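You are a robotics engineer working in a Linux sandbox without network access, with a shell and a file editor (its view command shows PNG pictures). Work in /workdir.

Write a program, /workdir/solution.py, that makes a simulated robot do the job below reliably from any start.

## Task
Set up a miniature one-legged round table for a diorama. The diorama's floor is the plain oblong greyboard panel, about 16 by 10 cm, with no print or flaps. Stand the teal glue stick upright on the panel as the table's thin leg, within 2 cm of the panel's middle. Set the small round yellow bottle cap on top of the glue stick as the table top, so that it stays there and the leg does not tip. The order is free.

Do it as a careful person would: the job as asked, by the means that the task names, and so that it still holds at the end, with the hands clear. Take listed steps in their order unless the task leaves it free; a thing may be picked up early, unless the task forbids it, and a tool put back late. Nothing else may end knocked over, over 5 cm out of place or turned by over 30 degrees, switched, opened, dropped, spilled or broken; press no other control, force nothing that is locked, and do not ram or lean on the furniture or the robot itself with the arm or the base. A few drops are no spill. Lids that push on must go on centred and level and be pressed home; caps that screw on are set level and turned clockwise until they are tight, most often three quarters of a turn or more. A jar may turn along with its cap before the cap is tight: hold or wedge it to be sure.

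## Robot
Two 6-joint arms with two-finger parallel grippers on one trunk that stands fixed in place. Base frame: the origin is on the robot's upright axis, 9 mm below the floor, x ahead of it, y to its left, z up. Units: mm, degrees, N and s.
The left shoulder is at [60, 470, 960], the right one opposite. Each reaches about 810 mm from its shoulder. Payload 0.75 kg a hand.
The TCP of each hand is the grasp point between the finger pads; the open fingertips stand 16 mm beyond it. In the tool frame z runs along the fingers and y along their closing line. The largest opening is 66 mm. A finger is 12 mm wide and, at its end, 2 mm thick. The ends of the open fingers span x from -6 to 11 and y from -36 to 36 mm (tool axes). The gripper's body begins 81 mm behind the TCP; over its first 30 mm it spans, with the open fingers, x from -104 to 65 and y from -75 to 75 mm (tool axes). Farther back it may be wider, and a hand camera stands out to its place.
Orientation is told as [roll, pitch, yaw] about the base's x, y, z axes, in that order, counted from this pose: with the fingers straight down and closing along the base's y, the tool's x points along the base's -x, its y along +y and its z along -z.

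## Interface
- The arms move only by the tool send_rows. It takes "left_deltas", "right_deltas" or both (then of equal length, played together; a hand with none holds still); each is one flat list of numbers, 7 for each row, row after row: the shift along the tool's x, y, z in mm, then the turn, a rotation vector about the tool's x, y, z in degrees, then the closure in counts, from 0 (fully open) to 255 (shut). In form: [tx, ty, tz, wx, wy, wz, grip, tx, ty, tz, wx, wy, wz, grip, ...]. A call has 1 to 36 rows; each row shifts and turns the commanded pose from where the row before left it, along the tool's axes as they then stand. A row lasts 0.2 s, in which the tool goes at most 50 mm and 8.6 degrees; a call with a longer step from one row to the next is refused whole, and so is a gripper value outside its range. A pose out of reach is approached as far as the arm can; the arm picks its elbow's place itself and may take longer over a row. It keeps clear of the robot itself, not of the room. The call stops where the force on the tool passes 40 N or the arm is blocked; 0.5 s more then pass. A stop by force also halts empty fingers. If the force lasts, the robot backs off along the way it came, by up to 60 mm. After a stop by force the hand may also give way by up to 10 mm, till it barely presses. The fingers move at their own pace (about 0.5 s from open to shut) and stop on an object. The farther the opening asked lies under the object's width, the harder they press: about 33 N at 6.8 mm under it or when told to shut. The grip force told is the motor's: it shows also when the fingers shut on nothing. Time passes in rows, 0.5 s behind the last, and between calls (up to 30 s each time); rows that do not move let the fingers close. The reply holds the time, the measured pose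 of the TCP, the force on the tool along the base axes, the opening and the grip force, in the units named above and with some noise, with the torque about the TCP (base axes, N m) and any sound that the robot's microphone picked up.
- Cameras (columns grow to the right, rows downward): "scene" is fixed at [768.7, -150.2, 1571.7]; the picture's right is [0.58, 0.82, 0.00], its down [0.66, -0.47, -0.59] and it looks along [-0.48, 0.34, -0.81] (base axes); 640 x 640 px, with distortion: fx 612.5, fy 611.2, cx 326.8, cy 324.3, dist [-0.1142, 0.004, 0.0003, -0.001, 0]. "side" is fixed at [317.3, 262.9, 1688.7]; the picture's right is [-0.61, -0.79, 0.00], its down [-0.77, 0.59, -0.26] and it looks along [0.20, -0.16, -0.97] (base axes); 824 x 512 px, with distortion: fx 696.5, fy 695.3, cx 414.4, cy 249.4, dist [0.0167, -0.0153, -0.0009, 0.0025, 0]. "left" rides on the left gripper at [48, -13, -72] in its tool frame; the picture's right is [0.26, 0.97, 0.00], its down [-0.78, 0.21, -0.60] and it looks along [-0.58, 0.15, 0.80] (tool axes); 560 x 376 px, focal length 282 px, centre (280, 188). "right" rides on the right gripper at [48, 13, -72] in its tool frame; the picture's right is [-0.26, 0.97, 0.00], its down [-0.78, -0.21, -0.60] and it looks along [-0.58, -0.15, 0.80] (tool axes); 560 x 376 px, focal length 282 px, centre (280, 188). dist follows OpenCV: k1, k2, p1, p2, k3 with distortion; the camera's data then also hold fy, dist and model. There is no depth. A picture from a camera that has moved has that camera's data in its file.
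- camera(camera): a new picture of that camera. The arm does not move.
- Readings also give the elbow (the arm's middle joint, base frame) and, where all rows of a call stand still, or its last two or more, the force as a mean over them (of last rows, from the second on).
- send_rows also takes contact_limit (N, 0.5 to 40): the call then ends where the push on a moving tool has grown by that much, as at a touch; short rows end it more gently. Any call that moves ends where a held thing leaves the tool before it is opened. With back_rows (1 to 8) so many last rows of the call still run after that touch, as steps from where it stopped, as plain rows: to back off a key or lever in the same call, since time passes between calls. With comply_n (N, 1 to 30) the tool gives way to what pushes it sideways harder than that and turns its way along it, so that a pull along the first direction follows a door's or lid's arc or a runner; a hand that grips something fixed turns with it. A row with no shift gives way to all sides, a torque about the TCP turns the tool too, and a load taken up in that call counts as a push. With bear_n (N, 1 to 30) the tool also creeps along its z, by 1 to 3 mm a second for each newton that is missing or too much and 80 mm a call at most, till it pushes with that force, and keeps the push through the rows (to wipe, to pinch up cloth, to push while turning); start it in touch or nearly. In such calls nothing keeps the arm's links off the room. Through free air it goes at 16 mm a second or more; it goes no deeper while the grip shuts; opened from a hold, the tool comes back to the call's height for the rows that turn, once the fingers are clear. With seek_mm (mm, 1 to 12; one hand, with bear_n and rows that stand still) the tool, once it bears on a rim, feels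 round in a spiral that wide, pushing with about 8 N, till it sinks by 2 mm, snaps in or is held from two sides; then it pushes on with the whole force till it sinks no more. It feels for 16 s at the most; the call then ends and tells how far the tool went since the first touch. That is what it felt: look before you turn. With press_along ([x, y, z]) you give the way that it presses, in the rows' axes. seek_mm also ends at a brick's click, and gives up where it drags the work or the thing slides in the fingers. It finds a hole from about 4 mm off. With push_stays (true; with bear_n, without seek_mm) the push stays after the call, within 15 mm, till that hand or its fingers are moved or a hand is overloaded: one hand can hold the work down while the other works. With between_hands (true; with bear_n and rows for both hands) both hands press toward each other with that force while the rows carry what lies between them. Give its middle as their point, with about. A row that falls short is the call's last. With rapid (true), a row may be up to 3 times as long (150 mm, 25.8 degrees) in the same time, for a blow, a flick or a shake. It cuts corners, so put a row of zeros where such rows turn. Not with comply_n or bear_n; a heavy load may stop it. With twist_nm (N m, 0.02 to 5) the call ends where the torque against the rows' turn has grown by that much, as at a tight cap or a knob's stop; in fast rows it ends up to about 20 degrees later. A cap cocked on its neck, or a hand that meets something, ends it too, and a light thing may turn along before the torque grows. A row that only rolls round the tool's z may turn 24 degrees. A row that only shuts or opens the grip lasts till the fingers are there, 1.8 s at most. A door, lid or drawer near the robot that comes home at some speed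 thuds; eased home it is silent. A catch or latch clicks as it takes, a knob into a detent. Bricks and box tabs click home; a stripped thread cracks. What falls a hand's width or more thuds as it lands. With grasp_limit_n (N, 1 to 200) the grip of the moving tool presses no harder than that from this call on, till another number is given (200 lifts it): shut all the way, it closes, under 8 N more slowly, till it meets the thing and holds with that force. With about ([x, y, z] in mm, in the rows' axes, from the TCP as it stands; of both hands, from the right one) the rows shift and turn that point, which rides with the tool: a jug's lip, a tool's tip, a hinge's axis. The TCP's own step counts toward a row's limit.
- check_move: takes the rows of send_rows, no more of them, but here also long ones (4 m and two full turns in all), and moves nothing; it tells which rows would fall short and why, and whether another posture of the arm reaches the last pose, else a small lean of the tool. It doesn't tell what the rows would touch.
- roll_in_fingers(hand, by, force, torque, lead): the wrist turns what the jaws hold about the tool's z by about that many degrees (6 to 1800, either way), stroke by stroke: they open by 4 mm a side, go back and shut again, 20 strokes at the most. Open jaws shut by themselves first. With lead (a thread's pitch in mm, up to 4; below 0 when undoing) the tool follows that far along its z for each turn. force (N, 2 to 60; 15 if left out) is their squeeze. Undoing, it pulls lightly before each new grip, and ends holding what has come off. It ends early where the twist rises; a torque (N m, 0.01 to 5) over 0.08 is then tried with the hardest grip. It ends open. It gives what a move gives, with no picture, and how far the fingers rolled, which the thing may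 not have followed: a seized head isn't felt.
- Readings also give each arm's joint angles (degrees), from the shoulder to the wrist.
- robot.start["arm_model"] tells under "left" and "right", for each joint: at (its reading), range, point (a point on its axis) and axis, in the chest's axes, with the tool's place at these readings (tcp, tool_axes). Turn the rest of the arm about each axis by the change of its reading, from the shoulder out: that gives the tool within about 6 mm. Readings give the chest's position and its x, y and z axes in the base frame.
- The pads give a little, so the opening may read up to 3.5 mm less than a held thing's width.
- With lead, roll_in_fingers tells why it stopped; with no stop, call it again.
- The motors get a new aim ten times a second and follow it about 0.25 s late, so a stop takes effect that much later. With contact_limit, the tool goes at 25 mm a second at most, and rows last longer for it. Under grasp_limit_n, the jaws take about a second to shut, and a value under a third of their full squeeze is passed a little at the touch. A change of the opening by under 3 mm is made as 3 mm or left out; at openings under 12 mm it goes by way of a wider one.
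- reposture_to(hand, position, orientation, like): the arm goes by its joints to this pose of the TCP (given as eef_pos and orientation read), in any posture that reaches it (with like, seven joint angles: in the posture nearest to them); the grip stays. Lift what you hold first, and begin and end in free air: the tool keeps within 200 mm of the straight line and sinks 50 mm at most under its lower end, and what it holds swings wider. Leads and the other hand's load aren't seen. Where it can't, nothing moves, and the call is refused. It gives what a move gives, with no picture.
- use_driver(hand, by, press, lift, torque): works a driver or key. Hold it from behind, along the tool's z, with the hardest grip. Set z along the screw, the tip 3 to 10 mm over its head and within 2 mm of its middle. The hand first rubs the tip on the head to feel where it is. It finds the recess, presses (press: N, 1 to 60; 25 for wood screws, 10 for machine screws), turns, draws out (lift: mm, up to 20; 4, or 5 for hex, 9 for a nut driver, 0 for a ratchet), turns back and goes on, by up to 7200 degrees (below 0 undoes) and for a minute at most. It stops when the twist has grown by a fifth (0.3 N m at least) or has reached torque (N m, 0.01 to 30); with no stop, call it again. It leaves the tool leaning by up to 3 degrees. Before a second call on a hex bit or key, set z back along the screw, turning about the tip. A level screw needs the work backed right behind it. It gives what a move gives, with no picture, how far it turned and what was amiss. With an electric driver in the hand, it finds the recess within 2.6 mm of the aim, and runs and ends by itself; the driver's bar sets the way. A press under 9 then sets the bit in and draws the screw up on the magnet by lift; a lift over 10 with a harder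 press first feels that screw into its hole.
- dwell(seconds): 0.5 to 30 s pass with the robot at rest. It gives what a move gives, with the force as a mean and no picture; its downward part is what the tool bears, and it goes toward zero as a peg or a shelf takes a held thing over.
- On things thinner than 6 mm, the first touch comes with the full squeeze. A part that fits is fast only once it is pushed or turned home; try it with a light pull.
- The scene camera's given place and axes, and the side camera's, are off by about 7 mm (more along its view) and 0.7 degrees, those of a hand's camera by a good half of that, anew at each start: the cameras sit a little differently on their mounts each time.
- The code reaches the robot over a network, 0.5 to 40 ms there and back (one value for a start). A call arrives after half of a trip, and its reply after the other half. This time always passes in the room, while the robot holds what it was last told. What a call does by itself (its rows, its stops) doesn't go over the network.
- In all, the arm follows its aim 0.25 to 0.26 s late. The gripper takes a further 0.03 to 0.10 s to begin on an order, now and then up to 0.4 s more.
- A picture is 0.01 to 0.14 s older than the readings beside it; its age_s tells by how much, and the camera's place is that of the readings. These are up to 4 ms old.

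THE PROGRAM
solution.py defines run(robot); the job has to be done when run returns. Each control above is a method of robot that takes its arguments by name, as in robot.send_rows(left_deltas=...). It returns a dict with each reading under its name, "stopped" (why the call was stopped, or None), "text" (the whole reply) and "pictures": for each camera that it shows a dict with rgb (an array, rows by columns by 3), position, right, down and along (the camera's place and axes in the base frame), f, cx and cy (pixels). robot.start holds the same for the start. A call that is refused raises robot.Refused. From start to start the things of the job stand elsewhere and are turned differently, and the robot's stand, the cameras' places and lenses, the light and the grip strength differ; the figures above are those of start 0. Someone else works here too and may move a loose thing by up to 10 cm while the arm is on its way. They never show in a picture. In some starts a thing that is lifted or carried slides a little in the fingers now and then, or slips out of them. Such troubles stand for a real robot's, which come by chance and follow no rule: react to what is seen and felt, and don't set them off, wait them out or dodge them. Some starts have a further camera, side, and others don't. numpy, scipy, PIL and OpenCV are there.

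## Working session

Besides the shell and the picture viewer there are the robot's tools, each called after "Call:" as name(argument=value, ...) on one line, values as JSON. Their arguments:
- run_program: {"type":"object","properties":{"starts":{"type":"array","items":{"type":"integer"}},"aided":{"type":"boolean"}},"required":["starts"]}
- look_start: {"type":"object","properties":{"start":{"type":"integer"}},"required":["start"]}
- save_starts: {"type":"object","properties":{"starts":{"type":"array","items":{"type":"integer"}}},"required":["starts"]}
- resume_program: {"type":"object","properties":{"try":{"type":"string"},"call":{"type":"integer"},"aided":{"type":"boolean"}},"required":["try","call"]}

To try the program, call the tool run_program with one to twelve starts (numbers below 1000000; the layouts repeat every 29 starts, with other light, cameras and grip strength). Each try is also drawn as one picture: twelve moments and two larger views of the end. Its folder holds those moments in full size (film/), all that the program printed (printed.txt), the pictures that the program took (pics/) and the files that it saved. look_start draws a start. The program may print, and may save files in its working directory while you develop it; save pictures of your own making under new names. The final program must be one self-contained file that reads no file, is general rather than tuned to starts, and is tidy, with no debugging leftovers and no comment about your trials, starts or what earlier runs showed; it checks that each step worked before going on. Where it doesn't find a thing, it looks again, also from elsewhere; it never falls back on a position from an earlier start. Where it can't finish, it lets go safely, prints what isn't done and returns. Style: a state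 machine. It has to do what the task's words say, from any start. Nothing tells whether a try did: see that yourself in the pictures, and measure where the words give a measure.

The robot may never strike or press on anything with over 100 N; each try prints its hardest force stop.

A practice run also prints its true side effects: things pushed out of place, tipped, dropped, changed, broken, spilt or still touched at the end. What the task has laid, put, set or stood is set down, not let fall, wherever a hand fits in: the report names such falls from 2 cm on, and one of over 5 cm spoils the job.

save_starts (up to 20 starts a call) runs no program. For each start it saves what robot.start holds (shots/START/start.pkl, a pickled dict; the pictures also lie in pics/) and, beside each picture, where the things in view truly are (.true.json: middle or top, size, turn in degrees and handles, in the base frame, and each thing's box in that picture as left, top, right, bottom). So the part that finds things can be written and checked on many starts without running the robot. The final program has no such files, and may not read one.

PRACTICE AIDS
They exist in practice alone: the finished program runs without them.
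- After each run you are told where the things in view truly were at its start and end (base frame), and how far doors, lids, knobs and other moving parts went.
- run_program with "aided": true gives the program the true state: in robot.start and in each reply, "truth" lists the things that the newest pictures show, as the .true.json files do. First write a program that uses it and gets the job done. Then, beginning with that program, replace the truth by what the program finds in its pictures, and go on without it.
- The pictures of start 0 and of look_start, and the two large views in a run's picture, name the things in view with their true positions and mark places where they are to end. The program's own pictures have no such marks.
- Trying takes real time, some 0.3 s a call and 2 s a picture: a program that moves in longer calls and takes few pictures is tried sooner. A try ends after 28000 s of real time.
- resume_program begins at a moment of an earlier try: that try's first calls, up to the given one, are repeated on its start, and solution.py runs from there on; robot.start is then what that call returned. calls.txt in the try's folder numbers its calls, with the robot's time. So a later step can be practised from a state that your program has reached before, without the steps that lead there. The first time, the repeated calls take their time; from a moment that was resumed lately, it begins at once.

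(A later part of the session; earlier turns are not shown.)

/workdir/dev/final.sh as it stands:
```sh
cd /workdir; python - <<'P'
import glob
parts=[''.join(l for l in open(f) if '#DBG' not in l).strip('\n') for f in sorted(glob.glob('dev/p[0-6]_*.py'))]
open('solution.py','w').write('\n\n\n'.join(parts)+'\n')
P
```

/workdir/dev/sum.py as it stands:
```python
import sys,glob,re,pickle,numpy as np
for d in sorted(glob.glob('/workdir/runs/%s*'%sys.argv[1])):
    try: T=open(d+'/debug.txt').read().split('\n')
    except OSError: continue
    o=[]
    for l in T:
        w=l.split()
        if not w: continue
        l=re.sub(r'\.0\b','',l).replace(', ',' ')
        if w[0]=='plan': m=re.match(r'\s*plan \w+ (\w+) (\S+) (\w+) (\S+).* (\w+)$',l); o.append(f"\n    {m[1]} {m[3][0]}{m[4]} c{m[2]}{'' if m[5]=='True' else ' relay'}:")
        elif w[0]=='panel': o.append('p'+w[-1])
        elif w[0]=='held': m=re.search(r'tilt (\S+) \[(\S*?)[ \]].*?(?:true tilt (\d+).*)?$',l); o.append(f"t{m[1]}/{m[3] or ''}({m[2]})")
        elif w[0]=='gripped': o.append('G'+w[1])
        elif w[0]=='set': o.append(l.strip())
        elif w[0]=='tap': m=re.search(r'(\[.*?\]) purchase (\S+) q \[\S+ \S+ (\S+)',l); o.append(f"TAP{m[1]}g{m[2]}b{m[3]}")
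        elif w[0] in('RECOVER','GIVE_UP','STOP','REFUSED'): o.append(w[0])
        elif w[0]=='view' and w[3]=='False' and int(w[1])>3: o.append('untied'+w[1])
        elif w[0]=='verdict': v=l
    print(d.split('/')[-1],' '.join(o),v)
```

Call:
run_program(starts=[1183,2024,2001,2002,2003,2004,2007,2012,2013,2014,2015,2016])

```text
start 1183: the program ran to its end; ended at 136 s after 88 calls; force stops 0; side effects: none; picture: runs/029_start1183/film.png
truly, at the start (base frame, mm): glue stick middle [353.0, 88.0, 821.0], turned 9.0 degrees; greyboard panel middle [442.0, 8.0, 810.0], turned 88.0 degrees; lid middle [366.0, -138.0, 816.0], turned 93.0 degrees; lot stamp middle [400.0, 315.0, 847.0], turned -177.0 degrees; grey cord middle [547.0, -364.0, 811.0]; blank wall middle [620.0, -56.0, 810.0], turned to 0.0 degrees (shut 0.0, open 90.0)
truly, at the end (base frame, mm): glue stick middle [441.0, 9.0, 861.0], turned 88.0 degrees; greyboard panel middle [442.0, 8.0, 810.0], turned 88.0 degrees; lid middle [440.0, 9.0, 908.0], turned -176.0 degrees; lot stamp middle [400.0, 315.0, 847.0], turned -177.0 degrees; water bottle middle [330.0, 575.0, 916.0], turned -174.0 degrees; grey cord middle [547.0, -364.0, 811.0]; long lilac cover middle [553.0, -615.0, 988.0], turned 135.0 degrees; long lilac cover middle [548.0, -606.0, 961.0], turned 135.0 degrees; long lilac cover middle [548.0, -611.0, 968.0], turned 136.0 degrees; long lilac cover middle [553.0, -614.0, 983.0], turned 136.0 degrees; long lilac cover middle [550.0, -611.0, 971.0], turned 135.0 degrees; long lilac cover middle [552.0, -613.0, 978.0], turned 136.0 degrees; long lilac cover middle [555.0, -617.0, 990.0], turned 136.0 degrees; long lilac cover middle [554.0, -616.0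, 985.0], turned 135.0 degrees; long lilac cover middle [548.0, -605.0, 954.0], turned 136.0 degrees; long lilac cover middle [548.0, -606.0, 956.0], turned 136.0 degrees
truly, parts that move: blank wall turns from 0 (shut) to 90 (open) degrees: 0 at the start, 0 to 0 on the way, 0 at the end; blank wall turns from 0 (shut) to 90 (open) degrees: 0 at the start, 0 to 0 on the way, 0 at the end; blank wall turns from 0 (shut) to 90 (open) degrees: 0 at the start, 0 to 0 on the way, 0 at the end; blank wall turns from 0 (shut) to 90 (open) degrees: 0 at the start, 0 to 0 on the way, 0 at the end; tape roll turns from 0 (shut) to 360 (open) degrees: 0 at the start, 0 to 0 on the way, 0 at the end; blank wall turns from 0 (shut) to 90 (open) degrees: 0 at the start, 0 to 0 on the way, 0 at the end; blank wall turns from 0 (shut) to 90 (open) degrees: 0 at the start, 0 to 0 on the way, 0 at the end; blank wall turns from 0 (shut) to 90 (open) degrees: 0 at the start, 0 to 0 on the way, 0 at the end
Done: the stick stands 2 mm from the panel's middle with the cap on top.

start 2024: the program ran to its end; ended at 134 s after 86 calls; force stops 0; side effects: none; picture: runs/029_start2024/film.png
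truly, at the start (base frame, mm): glue stick middle [353.0, 88.0, 821.0], turned 9.0 degrees; greyboard panel middle [442.0, 8.0, 810.0], turned 88.0 degrees; lid middle [366.0, -138.0, 816.0], turned 93.0 degrees; lot stamp middle [400.0, 315.0, 847.0], turned -177.0 degrees; tape roll middle [702.0, 153.0, 881.0], turned to 0.0 degrees (shut 0.0, open 360.0); grey cord middle [547.0, -364.0, 811.0]; blank wall middle [620.0, -56.0, 810.0], turned to 0.0 degrees (shut 0.0, open 90.0); blank wall middle [689.0, 6.0, 810.0], turned to 0.0 degrees (shut 0.0, open 90.0); blank wall middle [625.0, 378.0, 810.0], turned to 0.0 degrees (shut 0.0, open 90.0); blank wall middle [626.0, 379.0, 811.0], turned to 0.0 degrees (shut 0.0, open 90.0); blank wall middle [627.0, 384.0, 813.0], turned to 0.0 degrees (shut 0.0, open 90.0); tape dispenser middle [734.0, 154.0, 856.0], turned 1.0 degrees; blank wall middle [628.0, 385.0, 814.0], turned to 0.0 degrees (shut 0.0, open 90.0)
truly, at the end (base frame, mm): glue stick middle [444.0, 8.0, 861.0], turned 88.0 degrees; greyboard panel middle [442.0, 8.0, 810.0], turned 88.0 degrees; lid middle [444.0, 8.0, 908.0], turned -176.0 degrees; lot stamp middle [400.0, 315.0, 847.0], turned -177.0 degrees; water bottle middle [330.0, 575.0, 916.0], turned -174.0 degrees; grey cord middle [547.0, -364.0, 811.0]; long lilac cover middle [553.0, -615.0, 988.0], turned 135.0 degrees; long lilac cover middle [548.0, -606.0, 961.0], turned 135.0 degrees; long lilac cover middle [548.0, -611.0, 968.0], turned 136.0 degrees; long lilac cover middle [553.0, -614.0, 983.0], turned 136.0 degrees; long lilac cover middle [550.0, -611.0, 971.0], turned 135.0 degrees; long lilac cover middle [552.0, -613.0, 978.0], turned 136.0 degrees; long lilac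 cover middle [555.0, -617.0, 990.0], turned 136.0 degrees; long lilac cover middle [554.0, -616.0, 985.0], turned 135.0 degrees; long lilac cover middle [548.0, -605.0, 954.0], turned 136.0 degrees; long lilac cover middle [548.0, -606.0, 956.0], turned 136.0 degrees
truly, parts that move: tape roll turns from 0 (shut) to 360 (open) degrees: 0 at the start, 0 to 0 on the way, 0 at the end; blank wall turns from 0 (shut) to 90 (open) degrees: 0 at the start, 0 to 0 on the way, 0 at the end; blank wall turns from 0 (shut) to 90 (open) degrees: 0 at the start, 0 to 0 on the way, 0 at the end; blank wall turns from 0 (shut) to 90 (open) degrees: 0 at the start, 0 to 0 on the way, 0 at the end; blank wall turns from 0 (shut) to 90 (open) degrees: 0 at the start, 0 to 0 on the way, 0 at the end; blank wall turns from 0 (shut) to 90 (open) degrees: 0 at the start, 0 to 0 on the way, 0 at the end; blank wall turns from 0 (shut) to 90 (open) degrees: 0 at the start, 0 to 0 on the way, 0 at the end; blank wall turns from 0 (shut) to 90 (open) degrees: 0 at the start, 0 to 0 on the way, 0 at the end
Done: the stick stands 2 mm from the panel's middle with the cap on top.

start 2001: the program ran to its end; ended at 192 s after 176 calls; force stops 0; side effects: none; picture: runs/029_start2001/film.png
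truly, at the start (base frame, mm): glue stick middle [519.0, 312.0, 856.0], turned -166.0 degrees; greyboard panel middle [508.0, 151.0, 810.0], turned 129.0 degrees; lid middle [516.0, -33.0, 815.0], turned 91.0 degrees; water bottle middle [442.0, 574.0, 915.0], turned 19.0 degrees; lot stamp middle [566.0, 419.0, 846.0], turned -179.0 degrees; blank wall middle [642.0, -125.0, 809.0], turned to 0.0 degrees (shut 0.0, open 90.0)
truly, at the end (base frame, mm): glue stick middle [509.0, 151.0, 858.0], turned 175.0 degrees; greyboard panel middle [508.0, 151.0, 810.0], turned 129.0 degrees; lid middle [509.0, 150.0, 903.0], turned 112.0 degrees; water bottle middle [442.0, 574.0, 915.0], turned 19.0 degrees; lot stamp middle [566.0, 419.0, 846.0], turned -179.0 degrees; grey cord middle [564.0, -386.0, 811.0]
truly, parts that move: blank wall turns from 0 (shut) to 90 (open) degrees: 0 at the start, 0 to 0 on the way, 0 at the end; blank wall turns from 0 (shut) to 90 (open) degrees: 0 at the start, 0 to 0 on the way, 0 at the end; blank wall turns from 0 (shut) to 90 (open) degrees: 0 at the start, 0 to 0 on the way, 0 at the end; blank wall turns from 0 (shut) to 90 (open) degrees: 0 at the start, 0 to 0 on the way, 0 at the end; blank wall turns from 0 (shut) to 90 (open) degrees: 0 at the start, 0 to 0 on the way, 0 at the end; blank wall turns from 0 (shut) to 90 (open) degrees: -0 at the start, -0 to -0 on the way, -0 at the end; blank wall turns from 0 (shut) to 90 (open) degrees: -0 at the start, -0 to -0 on the way, -0 at the end; blank wall turns from 0 (shut) to 90 (open) degrees: 0 at the start, 0 to 0 on the way, 0 at the end
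Done: the stick stands 2 mm from the panel's middle with the cap on top.

start 2002: the program ran to its end; ended at 188 s after 136 calls; force stops 0; side effects: none; picture: runs/029_start2002/film.png
truly, at the start (base frame, mm): glue stick middle [433.0, 195.0, 842.0], turned 51.0 degrees; greyboard panel middle [482.0, 45.0, 796.0], turned -104.0 degrees; lid middle [367.0, -168.0, 801.0], turned 85.0 degrees; lot stamp middle [469.0, 275.0, 832.0], turned 175.0 degrees; water bottle middle [535.0, 369.0, 901.0], turned 132.0 degrees; blank wall middle [634.0, -125.0, 795.0], turned to 0.0 degrees (shut 0.0, open 90.0); greyboard blank middle [699.0, -138.0, 795.0], turned 79.0 degrees; blank wall middle [686.0, -203.0, 795.0], turned to 0.0 degrees (shut 0.0, open 90.0); blank wall middle [712.0, -74.0, 795.0], turned to 0.0 degrees (shut 0.0, open 90.0); grey cord middle [450.0, -430.0, 796.0]; tape roll middle [747.0, 69.0, 867.0], turned to 0.0 degrees (shut 0.0, open 360.0)
truly, at the end (base frame, mm): glue stick middle [483.0, 46.0, 844.0], turned -6.0 degrees; greyboard panel middle [482.0, 45.0, 796.0], turned -104.0 degrees; lid middle [483.0, 46.0, 887.0], turned -177.0 degrees; water bottle middle [535.0, 369.0, 901.0], turned 132.0 degrees; lot stamp middle [469.0, 275.0, 832.0], turned 175.0 degrees; grey cord middle [450.0, -430.0, 796.0]; long lilac cover middle [484.0, -667.0, 973.0], turned 127.0 degrees; long lilac cover middle [481.0, -658.0, 947.0], turned 127.0 degrees; long lilac cover middle [480.0, -663.0, 954.0], turned 128.0 degrees; long lilac cover middle [482.0, -663.0, 956.0], turned 127.0 degrees; long lilac cover middle [485.0, -667.0, 968.0], turned 127.0 degrees; long lilac cover middle [484.0, -666.0,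 963.0], turned 127.0 degrees; long lilac cover middle [481.0, -657.0, 939.0], turned 127.0 degrees; long lilac cover middle [481.0, -658.0, 942.0], turned 127.0 degrees; long lilac cover middle [485.0, -669.0, 971.0], turned 127.0 degrees; long lilac cover middle [487.0, -670.0, 976.0], turned 127.0 degrees
truly, parts that move: blank wall turns from 0 (shut) to 90 (open) degrees: 0 at the start, 0 to 0 on the way, 0 at the end; blank wall turns from 0 (shut) to 90 (open) degrees: 0 at the start, 0 to 0 on the way, 0 at the end; blank wall turns from 0 (shut) to 90 (open) degrees: 0 at the start, 0 to 0 on the way, 0 at the end; tape roll turns from 0 (shut) to 360 (open) degrees: 0 at the start, 0 to 0 on the way, 0 at the end; blank wall turns from 0 (shut) to 90 (open) degrees: 0 at the start, 0 to 0 on the way, 0 at the end; blank wall turns from 0 (shut) to 90 (open) degrees: 0 at the start, 0 to 0 on the way, 0 at the end; blank wall turns from 0 (shut) to 90 (open) degrees: 0 at the start, 0 to 0 on the way, 0 at the end; blank wall turns from 0 (shut) to 90 (open) degrees: 0 at the start, 0 to 0 on the way, 0 at the end
Setback in CARRY: the left arm was stopped (stopped in row 5 (left hand): the held thing left the tool; the commanded pose is now the measured one)
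Done: the stick stands 1 mm from the panel's middle with the cap on top.

start 2003: the program ran to its end; ended at 136 s after 86 calls; force stops 0; side effects: none; picture: runs/029_start2003/film.png
truly, at the start (base frame, mm): glue stick middle [473.0, 64.0, 853.0], turned -87.0 degrees; greyboard panel middle [485.0, -80.0, 807.0], turned 47.0 degrees; lid middle [554.0, -273.0, 812.0], turned 84.0 degrees; grey cord middle [550.0, -388.0, 808.0]; lot stamp middle [661.0, 168.0, 843.0], turned 174.0 degrees; water bottle middle [666.0, 268.0, 912.0], turned 45.0 degrees; blank wall middle [690.0, -175.0, 806.0], turned to 0.0 degrees (shut 0.0, open 90.0); blank wall middle [740.0, -253.0, 806.0], turned to 0.0 degrees (shut 0.0, open 90.0); greyboard blank middle [754.0, -189.0, 806.0], turned 78.0 degrees
truly, at the end (base frame, mm): glue stick middle [484.0, -81.0, 855.0], turned -56.0 degrees; greyboard panel middle [485.0, -80.0, 807.0], turned 47.0 degrees; lid middle [485.0, -80.0, 900.0], turned 145.0 degrees; grey cord middle [550.0, -388.0, 808.0]; water bottle middle [666.0, 268.0, 912.0], turned 45.0 degrees
truly, parts that move: blank wall turns from 0 (shut) to 90 (open) degrees: 0 at the start, 0 to 0 on the way, 0 at the end; blank wall turns from 0 (shut) to 90 (open) degrees: 0 at the start, 0 to 0 on the way, 0 at the end; tape roll turns from 0 (shut) to 360 (open) degrees: 0 at the start, 0 to 0 on the way, 0 at the end; blank wall turns from 0 (shut) to 90 (open) degrees: 0 at the start, 0 to 0 on the way, 0 at the end; blank wall turns from 0 (shut) to 90 (open) degrees: 0 at the start, 0 to 0 on the way, 0 at the end; blank wall turns from 0 (shut) to 90 (open) degrees: 0 at the start, 0 to 0 on the way, 0 at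 the end; blank wall turns from 0 (shut) to 90 (open) degrees: 0 at the start, 0 to 0 on the way, 0 at the end; blank wall turns from 0 (shut) to 90 (open) degrees: 0 at the start, 0 to 0 on the way, 0 at the end
Done: the stick stands 1 mm from the panel's middle with the cap on top.

start 2004: the program ran to its end; ended at 151 s after 90 calls; force stops 0; side effects: none; picture: runs/029_start2004/film.png
truly, at the start (base frame, mm): glue stick middle [610.0, 80.0, 846.0], turned -67.0 degrees; greyboard panel middle [429.0, -76.0, 801.0], turned 58.0 degrees; lid middle [535.0, -267.0, 806.0], turned 89.0 degrees; grey cord middle [559.0, -366.0, 802.0]; blank wall middle [662.0, -139.0, 801.0], turned to 0.0 degrees (shut 0.0, open 90.0); blank wall middle [720.0, -213.0, 801.0], turned to 0.0 degrees (shut 0.0, open 90.0); greyboard blank middle [728.0, -148.0, 801.0], turned 83.0 degrees; blank wall middle [736.0, -82.0, 801.0], turned to 0.0 degrees (shut 0.0, open 90.0); tape dispenser middle [755.0, -324.0, 847.0], turned 5.0 degrees
truly, at the end (base frame, mm): glue stick middle [430.0, -80.0, 848.0], turned -92.0 degrees; greyboard panel middle [429.0, -76.0, 801.0], turned 58.0 degrees; lid middle [428.0, -81.0, 890.0], turned 144.0 degrees; water bottle middle [592.0, 312.0, 906.0], turned -144.0 degrees; grey cord middle [559.0, -366.0, 802.0]; lot stamp middle [605.0, 182.0, 837.0], turned 179.0 degrees
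truly, parts that move: blank wall turns from 0 (shut) to 90 (open) degrees: 0 at the start, 0 to 0 on the way, 0 at the end; blank wall turns from 0 (shut) to 90 (open) degrees: 0 at the start, 0 to 0 on the way, 0 at the end; blank wall turns from 0 (shut) to 90 (open) degrees: 0 at the start, 0 to 0 on the way, 0 at the end; blank wall turns from 0 (shut) to 90 (open) degrees: 0 at the start, 0 to 0 on the way, 0 at the end; tape roll turns from 0 (shut) to 360 (open) degrees: 0 at the start, 0 to 0 on the way, 0 at the end; blank wall turns from 0 (shut) to 90 (open) degrees: 0 at the start, 0 to 0 on the way, 0 at the end; blank wall turns from 0 (shut) to 90 (open) degrees: 0 at the start, 0 to 0 on the way, 0 at the end; blank wall turns from 0 (shut) to 90 (open) degrees: 0 at the start, 0 to 0 on the way, 0 at the end
Done: the stick stands 2 mm from the panel's middle with the cap on top.

start 2007: the program ran to its end; ended at 151 s after 96 calls; force stops 0; side effects: none; picture: runs/029_start2007/film.png
truly, at the start (base frame, mm): glue stick middle [389.0, 298.0, 846.0], turned -80.0 degrees; greyboard panel middle [504.0, 157.0, 802.0], turned 147.0 degrees; lid middle [504.0, -56.0, 808.0], turned 89.0 degrees; water bottle middle [429.0, 473.0, 908.0], turned 36.0 degrees; lot stamp middle [573.0, 393.0, 839.0], turned 179.0 degrees; blank wall middle [627.0, -106.0, 802.0], turned to 0.0 degrees (shut 0.0, open 90.0); blank wall middle [669.0, 333.0, 807.0], turned to 0.0 degrees (shut 0.0, open 90.0); blank wall middle [668.0, 332.0, 805.0], turned to 0.0 degrees (shut 0.0, open 90.0); blank wall middle [668.0, 327.0, 804.0], turned to 0.0 degrees (shut 0.0, open 90.0); blank wall middle [666.0, 327.0, 802.0], turned to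 0.0 degrees (shut 0.0, open 90.0); blank wall middle [701.0, -49.0, 802.0], turned to 0.0 degrees (shut 0.0, open 90.0); greyboard blank middle [693.0, -115.0, 802.0], turned 83.0 degrees; grey card tray middle [706.0, 535.0, 819.0], turned 99.0 degrees; tape roll middle [725.0, 96.0, 873.0], turned to 0.0 degrees (shut 0.0, open 360.0); blank wall middle [724.0, 402.0, 804.0], turned to -0.0 degrees (shut 0.0, open 90.0); blank wall middle [728.0, 406.0, 807.0], turned to -0.0 degrees (shut 0.0, open 90.0)
truly, at the end (base frame, mm): glue stick middle [505.0, 155.0, 848.0], turned -91.0 degrees; greyboard panel middle [504.0, 157.0, 802.0], turned 147.0 degrees; lid middle [505.0, 155.0, 890.0], turned 128.0 degrees; water bottle middle [429.0, 473.0, 908.0], turned 36.0 degrees; lot stamp middle [573.0, 393.0, 839.0], turned 179.0 degrees; grey cord middle [566.0, -389.0, 803.0]; long lilac cover middle [507.0, -616.0, 855.0], turned 131.0 degrees; long lilac cover middle [506.0, -619.0, 858.0], turned 131.0 degrees; long lilac cover middle [508.0, -615.0, 850.0], turned 131.0 degrees
truly, parts that move: blank wall turns from 0 (shut) to 90 (open) degrees: 0 at the start, 0 to 0 on the way, 0 at the end; blank wall turns from 0 (shut) to 90 (open) degrees: 0 at the start, 0 to 0 on the way, 0 at the end; blank wall turns from 0 (shut) to 90 (open) degrees: 0 at the start, 0 to 0 on the way, 0 at the end; blank wall turns from 0 (shut) to 90 (open) degrees: 0 at the start, 0 to 0 on the way, 0 at the end; blank wall turns from 0 (shut) to 90 (open) degrees: 0 at the start, 0 to 0 on the way, 0 at the end; blank wall turns from 0 (shut) to 90 (open) degrees: 0 at the start, 0 to 0 on the way, 0 at the end; tape roll turns from 0 (shut) to 360 (open) degrees: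 0 at the start, 0 to 0 on the way, 0 at the end; blank wall turns from 0 (shut) to 90 (open) degrees: -0 at the start, -0 to -0 on the way, -0 at the end
Done: the stick stands 1 mm from the panel's middle with the cap on top.

start 2012: the program ran to its end; ended at 189 s after 161 calls; force stops 0; side effects: none; picture: runs/029_start2012/film.png
truly, at the start (base frame, mm): glue stick middle [459.0, 221.0, 857.0], turned -7.0 degrees; greyboard panel middle [523.0, 22.0, 810.0], turned 178.0 degrees; lid middle [566.0, -95.0, 815.0], turned 88.0 degrees; lot stamp middle [639.0, 353.0, 846.0], turned 178.0 degrees; blank wall middle [690.0, -125.0, 809.0], turned to 0.0 degrees (shut 0.0, open 90.0); grey cord middle [556.0, -389.0, 811.0]; water bottle middle [519.0, 598.0, 915.0], turned -138.0 degrees
truly, at the end (base frame, mm): glue stick middle [523.0, 21.0, 859.0], turned -91.0 degrees; greyboard panel middle [523.0, 22.0, 810.0], turned 178.0 degrees; lid middle [524.0, 22.0, 904.0], turned 78.0 degrees; grey cord middle [556.0, -389.0, 811.0]; water bottle middle [519.0, 598.0, 915.0], turned -138.0 degrees
truly, parts that move: blank wall turns from 0 (shut) to 90 (open) degrees: 0 at the start, 0 to 0 on the way, 0 at the end; blank wall turns from 0 (shut) to 90 (open) degrees: 0 at the start, 0 to 0 on the way, 0 at the end; blank wall turns from 0 (shut) to 90 (open) degrees: 0 at the start, 0 to 0 on the way, 0 at the end; blank wall turns from 0 (shut) to 90 (open) degrees: 0 at the start, 0 to 0 on the way, 0 at the end; blank wall turns from 0 (shut) to 90 (open) degrees: 0 at the start, 0 to 0 on the way, 0 at the end; tape roll turns from 0 (shut) to 360 (open) degrees: 0 at the start, 0 to 0 on the way, 0 at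 the end; blank wall turns from 0 (shut) to 90 (open) degrees: 0 at the start, 0 to 0 on the way, 0 at the end; blank wall turns from 0 (shut) to 90 (open) degrees: 0 at the start, 0 to 0 on the way, 0 at the end
Done: the stick stands 1 mm from the panel's middle with the cap on top.

start 2013: the program ran to its end; ended at 127 s after 83 calls; force stops 0; side effects: none; picture: runs/029_start2013/film.png
truly, at the start (base frame, mm): glue stick middle [537.0, 331.0, 859.0], turned -35.0 degrees; greyboard panel middle [452.0, 168.0, 810.0], turned 45.0 degrees; lid middle [514.0, -48.0, 815.0], turned 87.0 degrees; lot stamp middle [599.0, 398.0, 846.0], turned 177.0 degrees; water bottle middle [607.0, 663.0, 915.0], turned 45.0 degrees; blank wall middle [694.0, 354.0, 814.0], turned to 0.0 degrees (shut 0.0, open 90.0); blank wall middle [693.0, 352.0, 812.0], turned to 0.0 degrees (shut 0.0, open 90.0); blank wall middle [692.0, 348.0, 811.0], turned to 0.0 degrees (shut 0.0, open 90.0); blank wall middle [691.0, 347.0, 809.0], turned to 0.0 degrees (shut 0.0, open 90.0); blank wall middle [637.0, -84.0, 809.0], turned to 0.0 degrees (shut 0.0, open 90.0); blank wall middle [751.0, 421.0, 811.0], turned to -0.0 degrees (shut 0.0, open 90.0); blank wall middle [755.0, 425.0, 814.0], turned to -0.0 degrees (shut 0.0, open 90.0); blank wall middle [755.0, 423.0, 812.0], turned to -0.0 degrees (shut 0.0, open 90.0); grey card tray middle [738.0, 554.0, 826.0], turned 97.0 degrees; greyboard blank middle [760.0, 359.0, 814.0], turned 94.0 degrees; greyboard blank middle [759.0, 357.0, 812.0], turned 94.0 degrees
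truly, at the end (base frame, mm): glue stick middle [452.0, 167.0, 861.0], turned -54.0 degrees; greyboard panel middle [452.0, 168.0, 810.0], turned 45.0 degrees; lid middle [453.0, 167.0, 908.0], turned 84.0 degrees; grey cord middle [540.0, -362.0, 811.0]; long lilac cover middle [508.0, -632.0, 987.0], turned 129.0 degrees; long lilac cover middle [504.0, -623.0, 961.0], turned 129.0 degrees; long lilac cover middle [503.0, -627.0, 968.0], turned 130.0 degrees; long lilac cover middle [508.0, -631.0, 982.0], turned 129.0 degrees; long lilac cover middle [505.0, -627.0, 970.0], turned 129.0 degrees; long lilac cover middle [507.0, -630.0, 977.0], turned 129.0 degrees; long lilac cover middle [510.0, -634.0, 990.0], turned 129.0 degrees; long lilac cover middle [509.0, -633.0, 985.0], turned 129.0 degrees; long lilac cover middle [504.0, -623.0, 956.0], turned 129.0 degrees; long lilac cover middle [504.0, -621.0, 953.0], turned 129.0 degrees; long lilac cover middle [508.0, -628.0, 973.0], turned 129.0 degrees; long lilac cover middle [504.0, -628.0, 965.0], turned 129.0 degrees
truly, parts that move: blank wall turns from 0 (shut) to 90 (open) degrees: 0 at the start, 0 to 0 on the way, 0 at the end; blank wall turns from 0 (shut) to 90 (open) degrees: 0 at the start, 0 to 0 on the way, 0 at the end; blank wall turns from 0 (shut) to 90 (open) degrees: 0 at the start, 0 to 0 on the way, 0 at the end; blank wall turns from 0 (shut) to 90 (open) degrees: 0 at the start, 0 to 0 on the way, 0 at the end; blank wall turns from 0 (shut) to 90 (open) degrees: 0 at the start, 0 to 0 on the way, 0 at the end; blank wall turns from 0 (shut) to 90 (open) degrees: -0 at the start, -0 to -0 on the way, -0 at the end; blank wall turns from 0 (shut) to 90 (open) degrees: -0 at the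 start, -0 to -0 on the way, -0 at the end; blank wall turns from 0 (shut) to 90 (open) degrees: -0 at the start, -0 to -0 on the way, -0 at the end
Done: the stick stands 2 mm from the panel's middle with the cap on top.

start 2014: the program ran to its end; ended at 272 s after 148 calls; force stops 0; side effects: none; picture: runs/029_start2014/film.png
truly, at the start (base frame, mm): glue stick middle [614.0, 320.0, 843.0], turned -69.0 degrees; greyboard panel middle [513.0, 116.0, 798.0], turned -153.0 degrees; lid middle [569.0, -19.0, 804.0], turned 93.0 degrees; water bottle middle [425.0, 594.0, 904.0], turned 167.0 degrees; lot stamp middle [604.0, 434.0, 835.0], turned -177.0 degrees; blank wall middle [706.0, 362.0, 802.0], turned to 0.0 degrees (shut 0.0, open 90.0); blank wall middle [705.0, 360.0, 801.0], turned to 0.0 degrees (shut 0.0, open 90.0); blank wall middle [703.0, 355.0, 798.0], turned to 0.0 degrees (shut 0.0, open 90.0); blank wall middle [704.0, 356.0, 799.0], turned to 0.0 degrees (shut 0.0, open 90.0); blank wall middle [697.0, -80.0, 798.0], turned to 0.0 degrees (shut 0.0, open 90.0); blank wall middle [754.0, 434.0, 799.0], turned to -0.0 degrees (shut 0.0, open 90.0); greyboard blank middle [770.0, 372.0, 801.0], turned 100.0 degrees; greyboard blank middle [771.0, 374.0, 802.0], turned 101.0 degrees; blank wall middle [758.0, 439.0, 802.0], turned to -0.0 degrees (shut 0.0, open 90.0); blank wall middle [758.0, 437.0, 801.0], turned to -0.0 degrees (shut 0.0, open 90.0)
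truly, at the end (base frame, mm): glue stick middle [514.0, 113.0, 845.0], turned -99.0 degrees; greyboard panel middle [513.0, 116.0, 798.0], turned -153.0 degrees; lid middle [514.0, 114.0, 887.0], turned 144.0 degrees; water bottle middle [425.0, 594.0, 904.0], turned 167.0 degrees; lot stamp middle [604.0, 434.0, 835.0], turned -177.0 degrees
truly, parts that move: blank wall turns from 0 (shut) to 90 (open) degrees: 0 at the start, 0 to 0 on the way, 0 at the end; blank wall turns from 0 (shut) to 90 (open) degrees: 0 at the start, 0 to 0 on the way, 0 at the end; blank wall turns from 0 (shut) to 90 (open) degrees: 0 at the start, 0 to 0 on the way, 0 at the end; blank wall turns from 0 (shut) to 90 (open) degrees: 0 at the start, 0 to 0 on the way, 0 at the end; blank wall turns from 0 (shut) to 90 (open) degrees: 0 at the start, 0 to 0 on the way, 0 at the end; blank wall turns from 0 (shut) to 90 (open) degrees: -0 at the start, -0 to -0 on the way, -0 at the end; blank wall turns from 0 (shut) to 90 (open) degrees: -0 at the start, -0 to -0 on the way, -0 at the end; blank wall turns from 0 (shut) to 90 (open) degrees: -0 at the start, -0 to -0 on the way, -0 at the end
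Done: the stick stands 3 mm from the panel's middle with the cap on top.

start 2015: the program ran to its end; ended at 135 s after 97 calls; force stops 0; side effects: none; picture: runs/029_start2015/film.png
truly, at the start (base frame, mm): glue stick middle [445.0, 305.0, 853.0], turned -148.0 degrees; greyboard panel middle [452.0, 167.0, 808.0], turned -113.0 degrees; lid middle [543.0, -21.0, 813.0], turned 93.0 degrees; lot stamp middle [582.0, 431.0, 844.0], turned -177.0 degrees; blank wall middle [682.0, 368.0, 812.0], turned to 0.0 degrees (shut 0.0, open 90.0); blank wall middle [681.0, 367.0, 811.0], turned to 0.0 degrees (shut 0.0, open 90.0); blank wall middle [681.0, 362.0, 809.0], turned to 0.0 degrees (shut 0.0, open 90.0); blank wall middle [679.0, 362.0, 808.0], turned to 0.0 degrees (shut 0.0, open 90.0); water bottle middle [546.0, 695.0, 913.0], turned 110.0 degrees; blank wall middle [731.0, 441.0, 809.0], turned to -0.0 degrees (shut 0.0, open 90.0); blank wall middle [735.0, 445.0, 812.0], turned to -0.0 degrees (shut 0.0, open 90.0); blank wall middle [735.0, 443.0, 811.0], turned to -0.0 degrees (shut 0.0, open 90.0); greyboard blank middle [747.0, 380.0, 812.0], turned 100.0 degrees; greyboard blank middle [746.0, 378.0, 811.0], turned 100.0 degrees; blank wall middle [757.0, 313.0, 811.0], turned to 0.0 degrees (shut 0.0, open 90.0); blank wall middle [759.0, 315.0, 812.0], turned to 0.0 degrees (shut 0.0, open 90.0)
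truly, at the end (base frame, mm): glue stick middle [452.0, 167.0, 855.0], turned -158.0 degrees; greyboard panel middle [452.0, 167.0, 808.0], turned -113.0 degrees; lid middle [452.0, 167.0, 897.0], turned 83.0 degrees; lot stamp middle [582.0, 431.0, 844.0], turned -177.0 degrees; grey cord middle [574.0, -361.0, 809.0]
truly, parts that move: blank wall turns from 0 (shut) to 90 (open) degrees: 0 at the start, 0 to 0 on the way, 0 at the end; blank wall turns from 0 (shut) to 90 (open) degrees: 0 at the start, 0 to 0 on the way, 0 at the end; blank wall turns from 0 (shut) to 90 (open) degrees: 0 at the start, 0 to 0 on the way, 0 at the end; blank wall turns from 0 (shut) to 90 (open) degrees: 0 at the start, 0 to 0 on the way, 0 at the end; blank wall turns from 0 (shut) to 90 (open) degrees: -0 at the start, -0 to -0 on the way, -0 at the end; blank wall turns from 0 (shut) to 90 (open) degrees: -0 at the start, -0 to -0 on the way, -0 at the end; blank wall turns from 0 (shut) to 90 (open) degrees: -0 at the start, -0 to -0 on the way, -0 at the end; blank wall turns from 0 (shut) to 90 (open) degrees: 0 at the start, 0 to 0 on the way, 0 at the end
Done: the stick stands 0 mm from the panel's middle with the cap on top.

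start 2016: the program ran to its end; ended at 141 s after 101 calls; force stops 0; side effects: none; picture: runs/029_start2016/film.png
truly, at the start (base frame, mm): glue stick middle [416.0, 327.0, 849.0], turned 46.0 degrees; greyboard panel middle [480.0, 197.0, 802.0], turned -19.0 degrees; lid middle [518.0, -2.0, 808.0], turned 97.0 degrees; water bottle middle [367.0, 584.0, 908.0], turned -144.0 degrees; lot stamp middle [525.0, 452.0, 839.0], turned -173.0 degrees; blank wall middle [627.0, 424.0, 807.0], turned to 0.0 degrees (shut 0.0, open 90.0); blank wall middle [626.0, 423.0, 805.0], turned to 0.0 degrees (shut 0.0, open 90.0); blank wall middle [626.0, 418.0, 804.0], turned to 0.0 degrees (shut 0.0, open 90.0); blank wall middle [625.0, 417.0, 802.0], turned to 0.0 degrees (shut 0.0, open 90.0); blank wall middle [671.0, 500.0, 804.0], turned to -0.0 degrees (shut 0.0, open 90.0); blank wall middle [675.0, 504.0, 807.0], turned to -0.0 degrees (shut 0.0, open 90.0); greyboard blank middle [691.0, 440.0, 807.0], turned 104.0 degrees; blank wall middle [645.0, -17.0, 802.0], turned to 0.0 degrees (shut 0.0, open 90.0); grey card tray middle [636.0, 629.0, 819.0], turned 107.0 degrees; blank wall middle [707.0, 376.0, 807.0], turned to 0.0 degrees (shut 0.0, open 90.0); blank wall middle [706.0, 374.0, 805.0], turned to 0.0 degrees (shut 0.0, open 90.0)
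truly, at the end (base frame, mm): glue stick middle [480.0, 195.0, 851.0], turned 41.0 degrees; greyboard panel middle [480.0, 197.0, 802.0], turned -19.0 degrees; lid middle [479.0, 195.0, 895.0], turned 167.0 degrees; water bottle middle [367.0, 584.0, 908.0], turned -144.0 degrees; lot stamp middle [525.0, 452.0, 839.0], turned -173.0 degrees; grey cord middle [579.0, -301.0, 803.0]
truly, parts that move: blank wall turns from 0 (shut) to 90 (open) degrees: 0 at the start, 0 to 0 on the way, 0 at the end; blank wall turns from 0 (shut) to 90 (open) degrees: 0 at the start, 0 to 0 on the way, 0 at the end; blank wall turns from 0 (shut) to 90 (open) degrees: 0 at the start, 0 to 0 on the way, 0 at the end; blank wall turns from 0 (shut) to 90 (open) degrees: 0 at the start, 0 to 0 on the way, 0 at the end; blank wall turns from 0 (shut) to 90 (open) degrees: -0 at the start, -0 to -0 on the way, -0 at the end; blank wall turns from 0 (shut) to 90 (open) degrees: -0 at the start, -0 to -0 on the way, -0 at the end; blank wall turns from 0 (shut) to 90 (open) degrees: 0 at the start, 0 to 0 on the way, 0 at the end; blank wall turns from 0 (shut) to 90 (open) degrees: 0 at the start, 0 to 0 on the way, 0 at the end
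Done: the stick stands 0 mm from the panel's middle with the cap on top.
```

```bash
cd /workdir; python dev/sum.py 029 | cut -c1-420
```

```text
029_start1183 p1.10 
    stick r-52.5@0.71 c2.5: G23.6 t2.1/(0.6) p0.94 t0.5/(0.6) set [-1.3 0.5 -0.1] p0.78 
    cap r-30@0.5 c1.6: G30.6 t0.6/(0.8) t0.1/(0.7) TAP[-0.6 -0 -6.7]g10b54 t1.2/(0.8) p0.69   verdict 1.8 [0.1 0.7 -4.6] 1.8
029_start2001 p0.87 
    stick l15@0.71 c0.2: G25.3 t0.2/(0.6) p0.94 t0.2/(0.8) set [1.4 0 -0.1] p0.79 
    cap l37.5@0.5 c4: G30.7 t1.3/(0.5) t0.1/(0.5) TAP[0.7 0.1 -0.3]g10.2b81 t1.5/(0.5) t0.5/(0.5) TAP[-0.2 0.2 0.1]g10b81 t1.1/(0.5) t0.3/(0.5) TAP[1.7 -1 0.3]g10.1b81 t0.7/(0.5) t0.7/(0.5) TAP[-0.2 0.4 -5]g9.7b81 t1.7/(0.5) p0.74   verdict 1.5 [0.2 -0.5 -3.8] 1.2
029_start2002 p0.99 
    stick l22.5@0.71 c1.8: G24.3 STOP RECOVER p1.38 
    stick l22.5@0.71 c1.3: G24.6 t0.7/(0.8) p0.69 t0.1/(0.8) set [0.3 0.3 -0] p0.86 
    cap r37.5@0.5 c4.2: G30.8 t1.2/(0.9) t0.3/(0.8) TAP[-1.5 -0.4 -6.3]g2.5b48 t1.4/(0.8) p0.72   verdict 1.3 [-0.3 0.1 -4.2] 2.6
029_start2003 p1.01 
    stick r-45@0.71 c1.6: G24.1 t1/(0.5) p0.55 t0.6/(0.5) set [-0.1 -0.6 -0.4] p0.78 
    cap r22.5@0.5 c1.6: G30.7 t0.4/(0.7) t0.3/(0.6) TAP[-0.8 -0.5 -4.4]g9.8b59 t1/(0.7) p0.79   verdict 0.8 [0.4 0.7 -4.4] 1.4
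029_start2004 p0.95 
    stick l-52.5@0.71 c3.7: G23.0 t0.1/(0.3) p0.60 t0.5/(0.3) p0.53 t0.3/(0.3) set [-0.2 -0.7 0.8] p0.88 
    cap r-22.5@0.5 c2.7: G30.7 t0.9/(0.5) t0.1/(0.7) TAP[-1.8 -1.5 -8.3]g6.5b62 t2/(0.7) p0.70   verdict 2.3 [-1.1 -0.9 -4.5] 0.9
029_start2007 p0.93 
    stick l7.5@0.71 c0.1: G23.5 t0.1/(0.7) p0.69 t0.2/(0.7) set [-1.1 -0.4 0.2] p0.49 
    cap l37.5@0.5 c4.3: G30.8 t0.9/(0.6) t0.6/(0.5) TAP[-0.5 -0.7 -6.6]g11.4b84 t1.1/(0.5) p0.52   verdict 0.9 [-0.5 0.9 -4.2] 1.6
029_start2012 p0.97 
    stick l-37.5@0.71 c1.1: G24.7 t0.5/(0.6) p0.45 t0.4/(0.6) set [0.2 -0.5 0.9] p0.81 
    cap r37.5@0.5 c4.4: G30.8 t1.2/(0.7) t0.2/(0.7) TAP[1.6 1.1 1.2]g10.8b41 t1.4/(0.7) t0.3/(0.7) TAP[-0.6 -0.4 -5.8]g8.8b43 t2.1/(0.7) p0.59   verdict 1.2 [0.3 0.3 -4.1] 1.3
029_start2013 p0.96 
    stick l7.5@0.71 c0.1: G24.3 t0.1/(0.7) p0.64 t0.2/(0.7) set [0.5 -1 0.5] p0.62 
    cap l37.5@0.5 c4.5: G30.9 t0.3/(0.7) t0.5/(0.6) TAP[-0.3 0 -5.1]g12.1b96 t1.1/(0.6) p0.50   verdict 2 [0.9 -0.3 -4] 2.8
029_start2014 p1.39 
    stick l15@0.71 c0.4: G24.2 t0.1/(0.8) p1.09 t0.1/(0.8) set [0.7 -1.9 0.3] p1.17 
    cap r37.5@0.5 c9.6 relay: p1.10 
    cap r37.5@0.5 c9.6 relay: p1.07 
    cap r37.5@0.5 c9.5 relay: p1.06 
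    cap r37.5@0.5 c9.5 relay: G30.7 t0.3/(0.7) t0.5/(0.5) set [-0.4 -0.4 0.9] p1.12 
    cap l-30@0.5 c1.8: G30.7 t0.3/(0.8) t0.3/(0.8) TAP[-0.8 0.3 -5]g10.4b60 t1.4/(0.8) p0.95   verdict 3.3 [-0.9 0.8 -4.8] 2
029_start2015 p0.68 
    stick l0@0.71 c0: G22.9 t0.1/(0.8) p0.04 t0.1/(0.7) set [-0 -0.3 -0] p0.37 
    cap l37.5@0.5 c4.4: G30.7 t0.3/(0.5) t0.1/(0.6) TAP[-0.2 0.8 -6.4]g8.7b97 t1.3/(0.6) p0.28   verdict 0.4 [0.2 0.5 -4.2] 1.3
029_start2016 p0.86 
    stick l7.5@0.71 c0: G23.2 t0.2/(0.8) p0.90 t0.2/(0.8) set [0 -0.7 -0.1] p0.70 
    cap l-30@0.5 c2.4: G30.6 t0.1/(0.8) t0.2/(0.8) TAP[-0.3 -0.1 -4.9]g9.9b69 t1.1/(0.8) p0.69   verdict 0.3 [-0.5 -0.1 -4.3] 0.5
029_start2024 p0.94 
    stick r-52.5@0.71 c2.5: G23.7 t1.3/(0.6) p0.76 t0.3/(0.5) set [-0.1 0.8 -0.2] p0.69 
    cap r-30@0.5 c1.6: G30.6 t0.3/(0.8) t0.4/(0.8) TAP[-0.6 -0.2 -4.3]g7.9b53 t1.6/(0.8) p0.68   verdict 2.4 [-0.2 -0.2 -4.6] 1.3
```

```bash
cd /workdir; sh dev/final.sh; cp solution.py bak/final2.py; grep -c '' solution.py; grep -n -i 'dbg\|debug\|pickle\|open(' solution.py; awk 'length>110' solution.py | wc -l; python -c "import solution"; python - <<'P'
import random
random.seed(5)
L=list(range(29))+[4,5,8,9,10,20,26]
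random.shuffle(L)
S=[random.randrange(1000,30000)*29+l for l in L]
for i in range(0,36,12): print(S[i:i+12],[s%29 for s in S[i:i+12]])
P
```

```text
1704
0
[186612, 858031, 187214, 303904, 327059, 217998, 541410, 861560, 673129, 623614, 223611, 201622] [26, 8, 19, 13, 26, 5, 9, 28, 10, 27, 21, 14]
[685272, 216083, 393176, 312916, 49474, 372235, 423273, 186727, 167463, 279688, 90894, 344361] [2, 4, 23, 6, 0, 20, 18, 25, 17, 12, 8, 15]
[315357, 805739, 602103, 585983, 32210, 595348, 673230, 701485, 350089, 91737, 323546, 366692] [11, 3, 5, 9, 20, 7, 24, 4, 1, 10, 22, 16]
```

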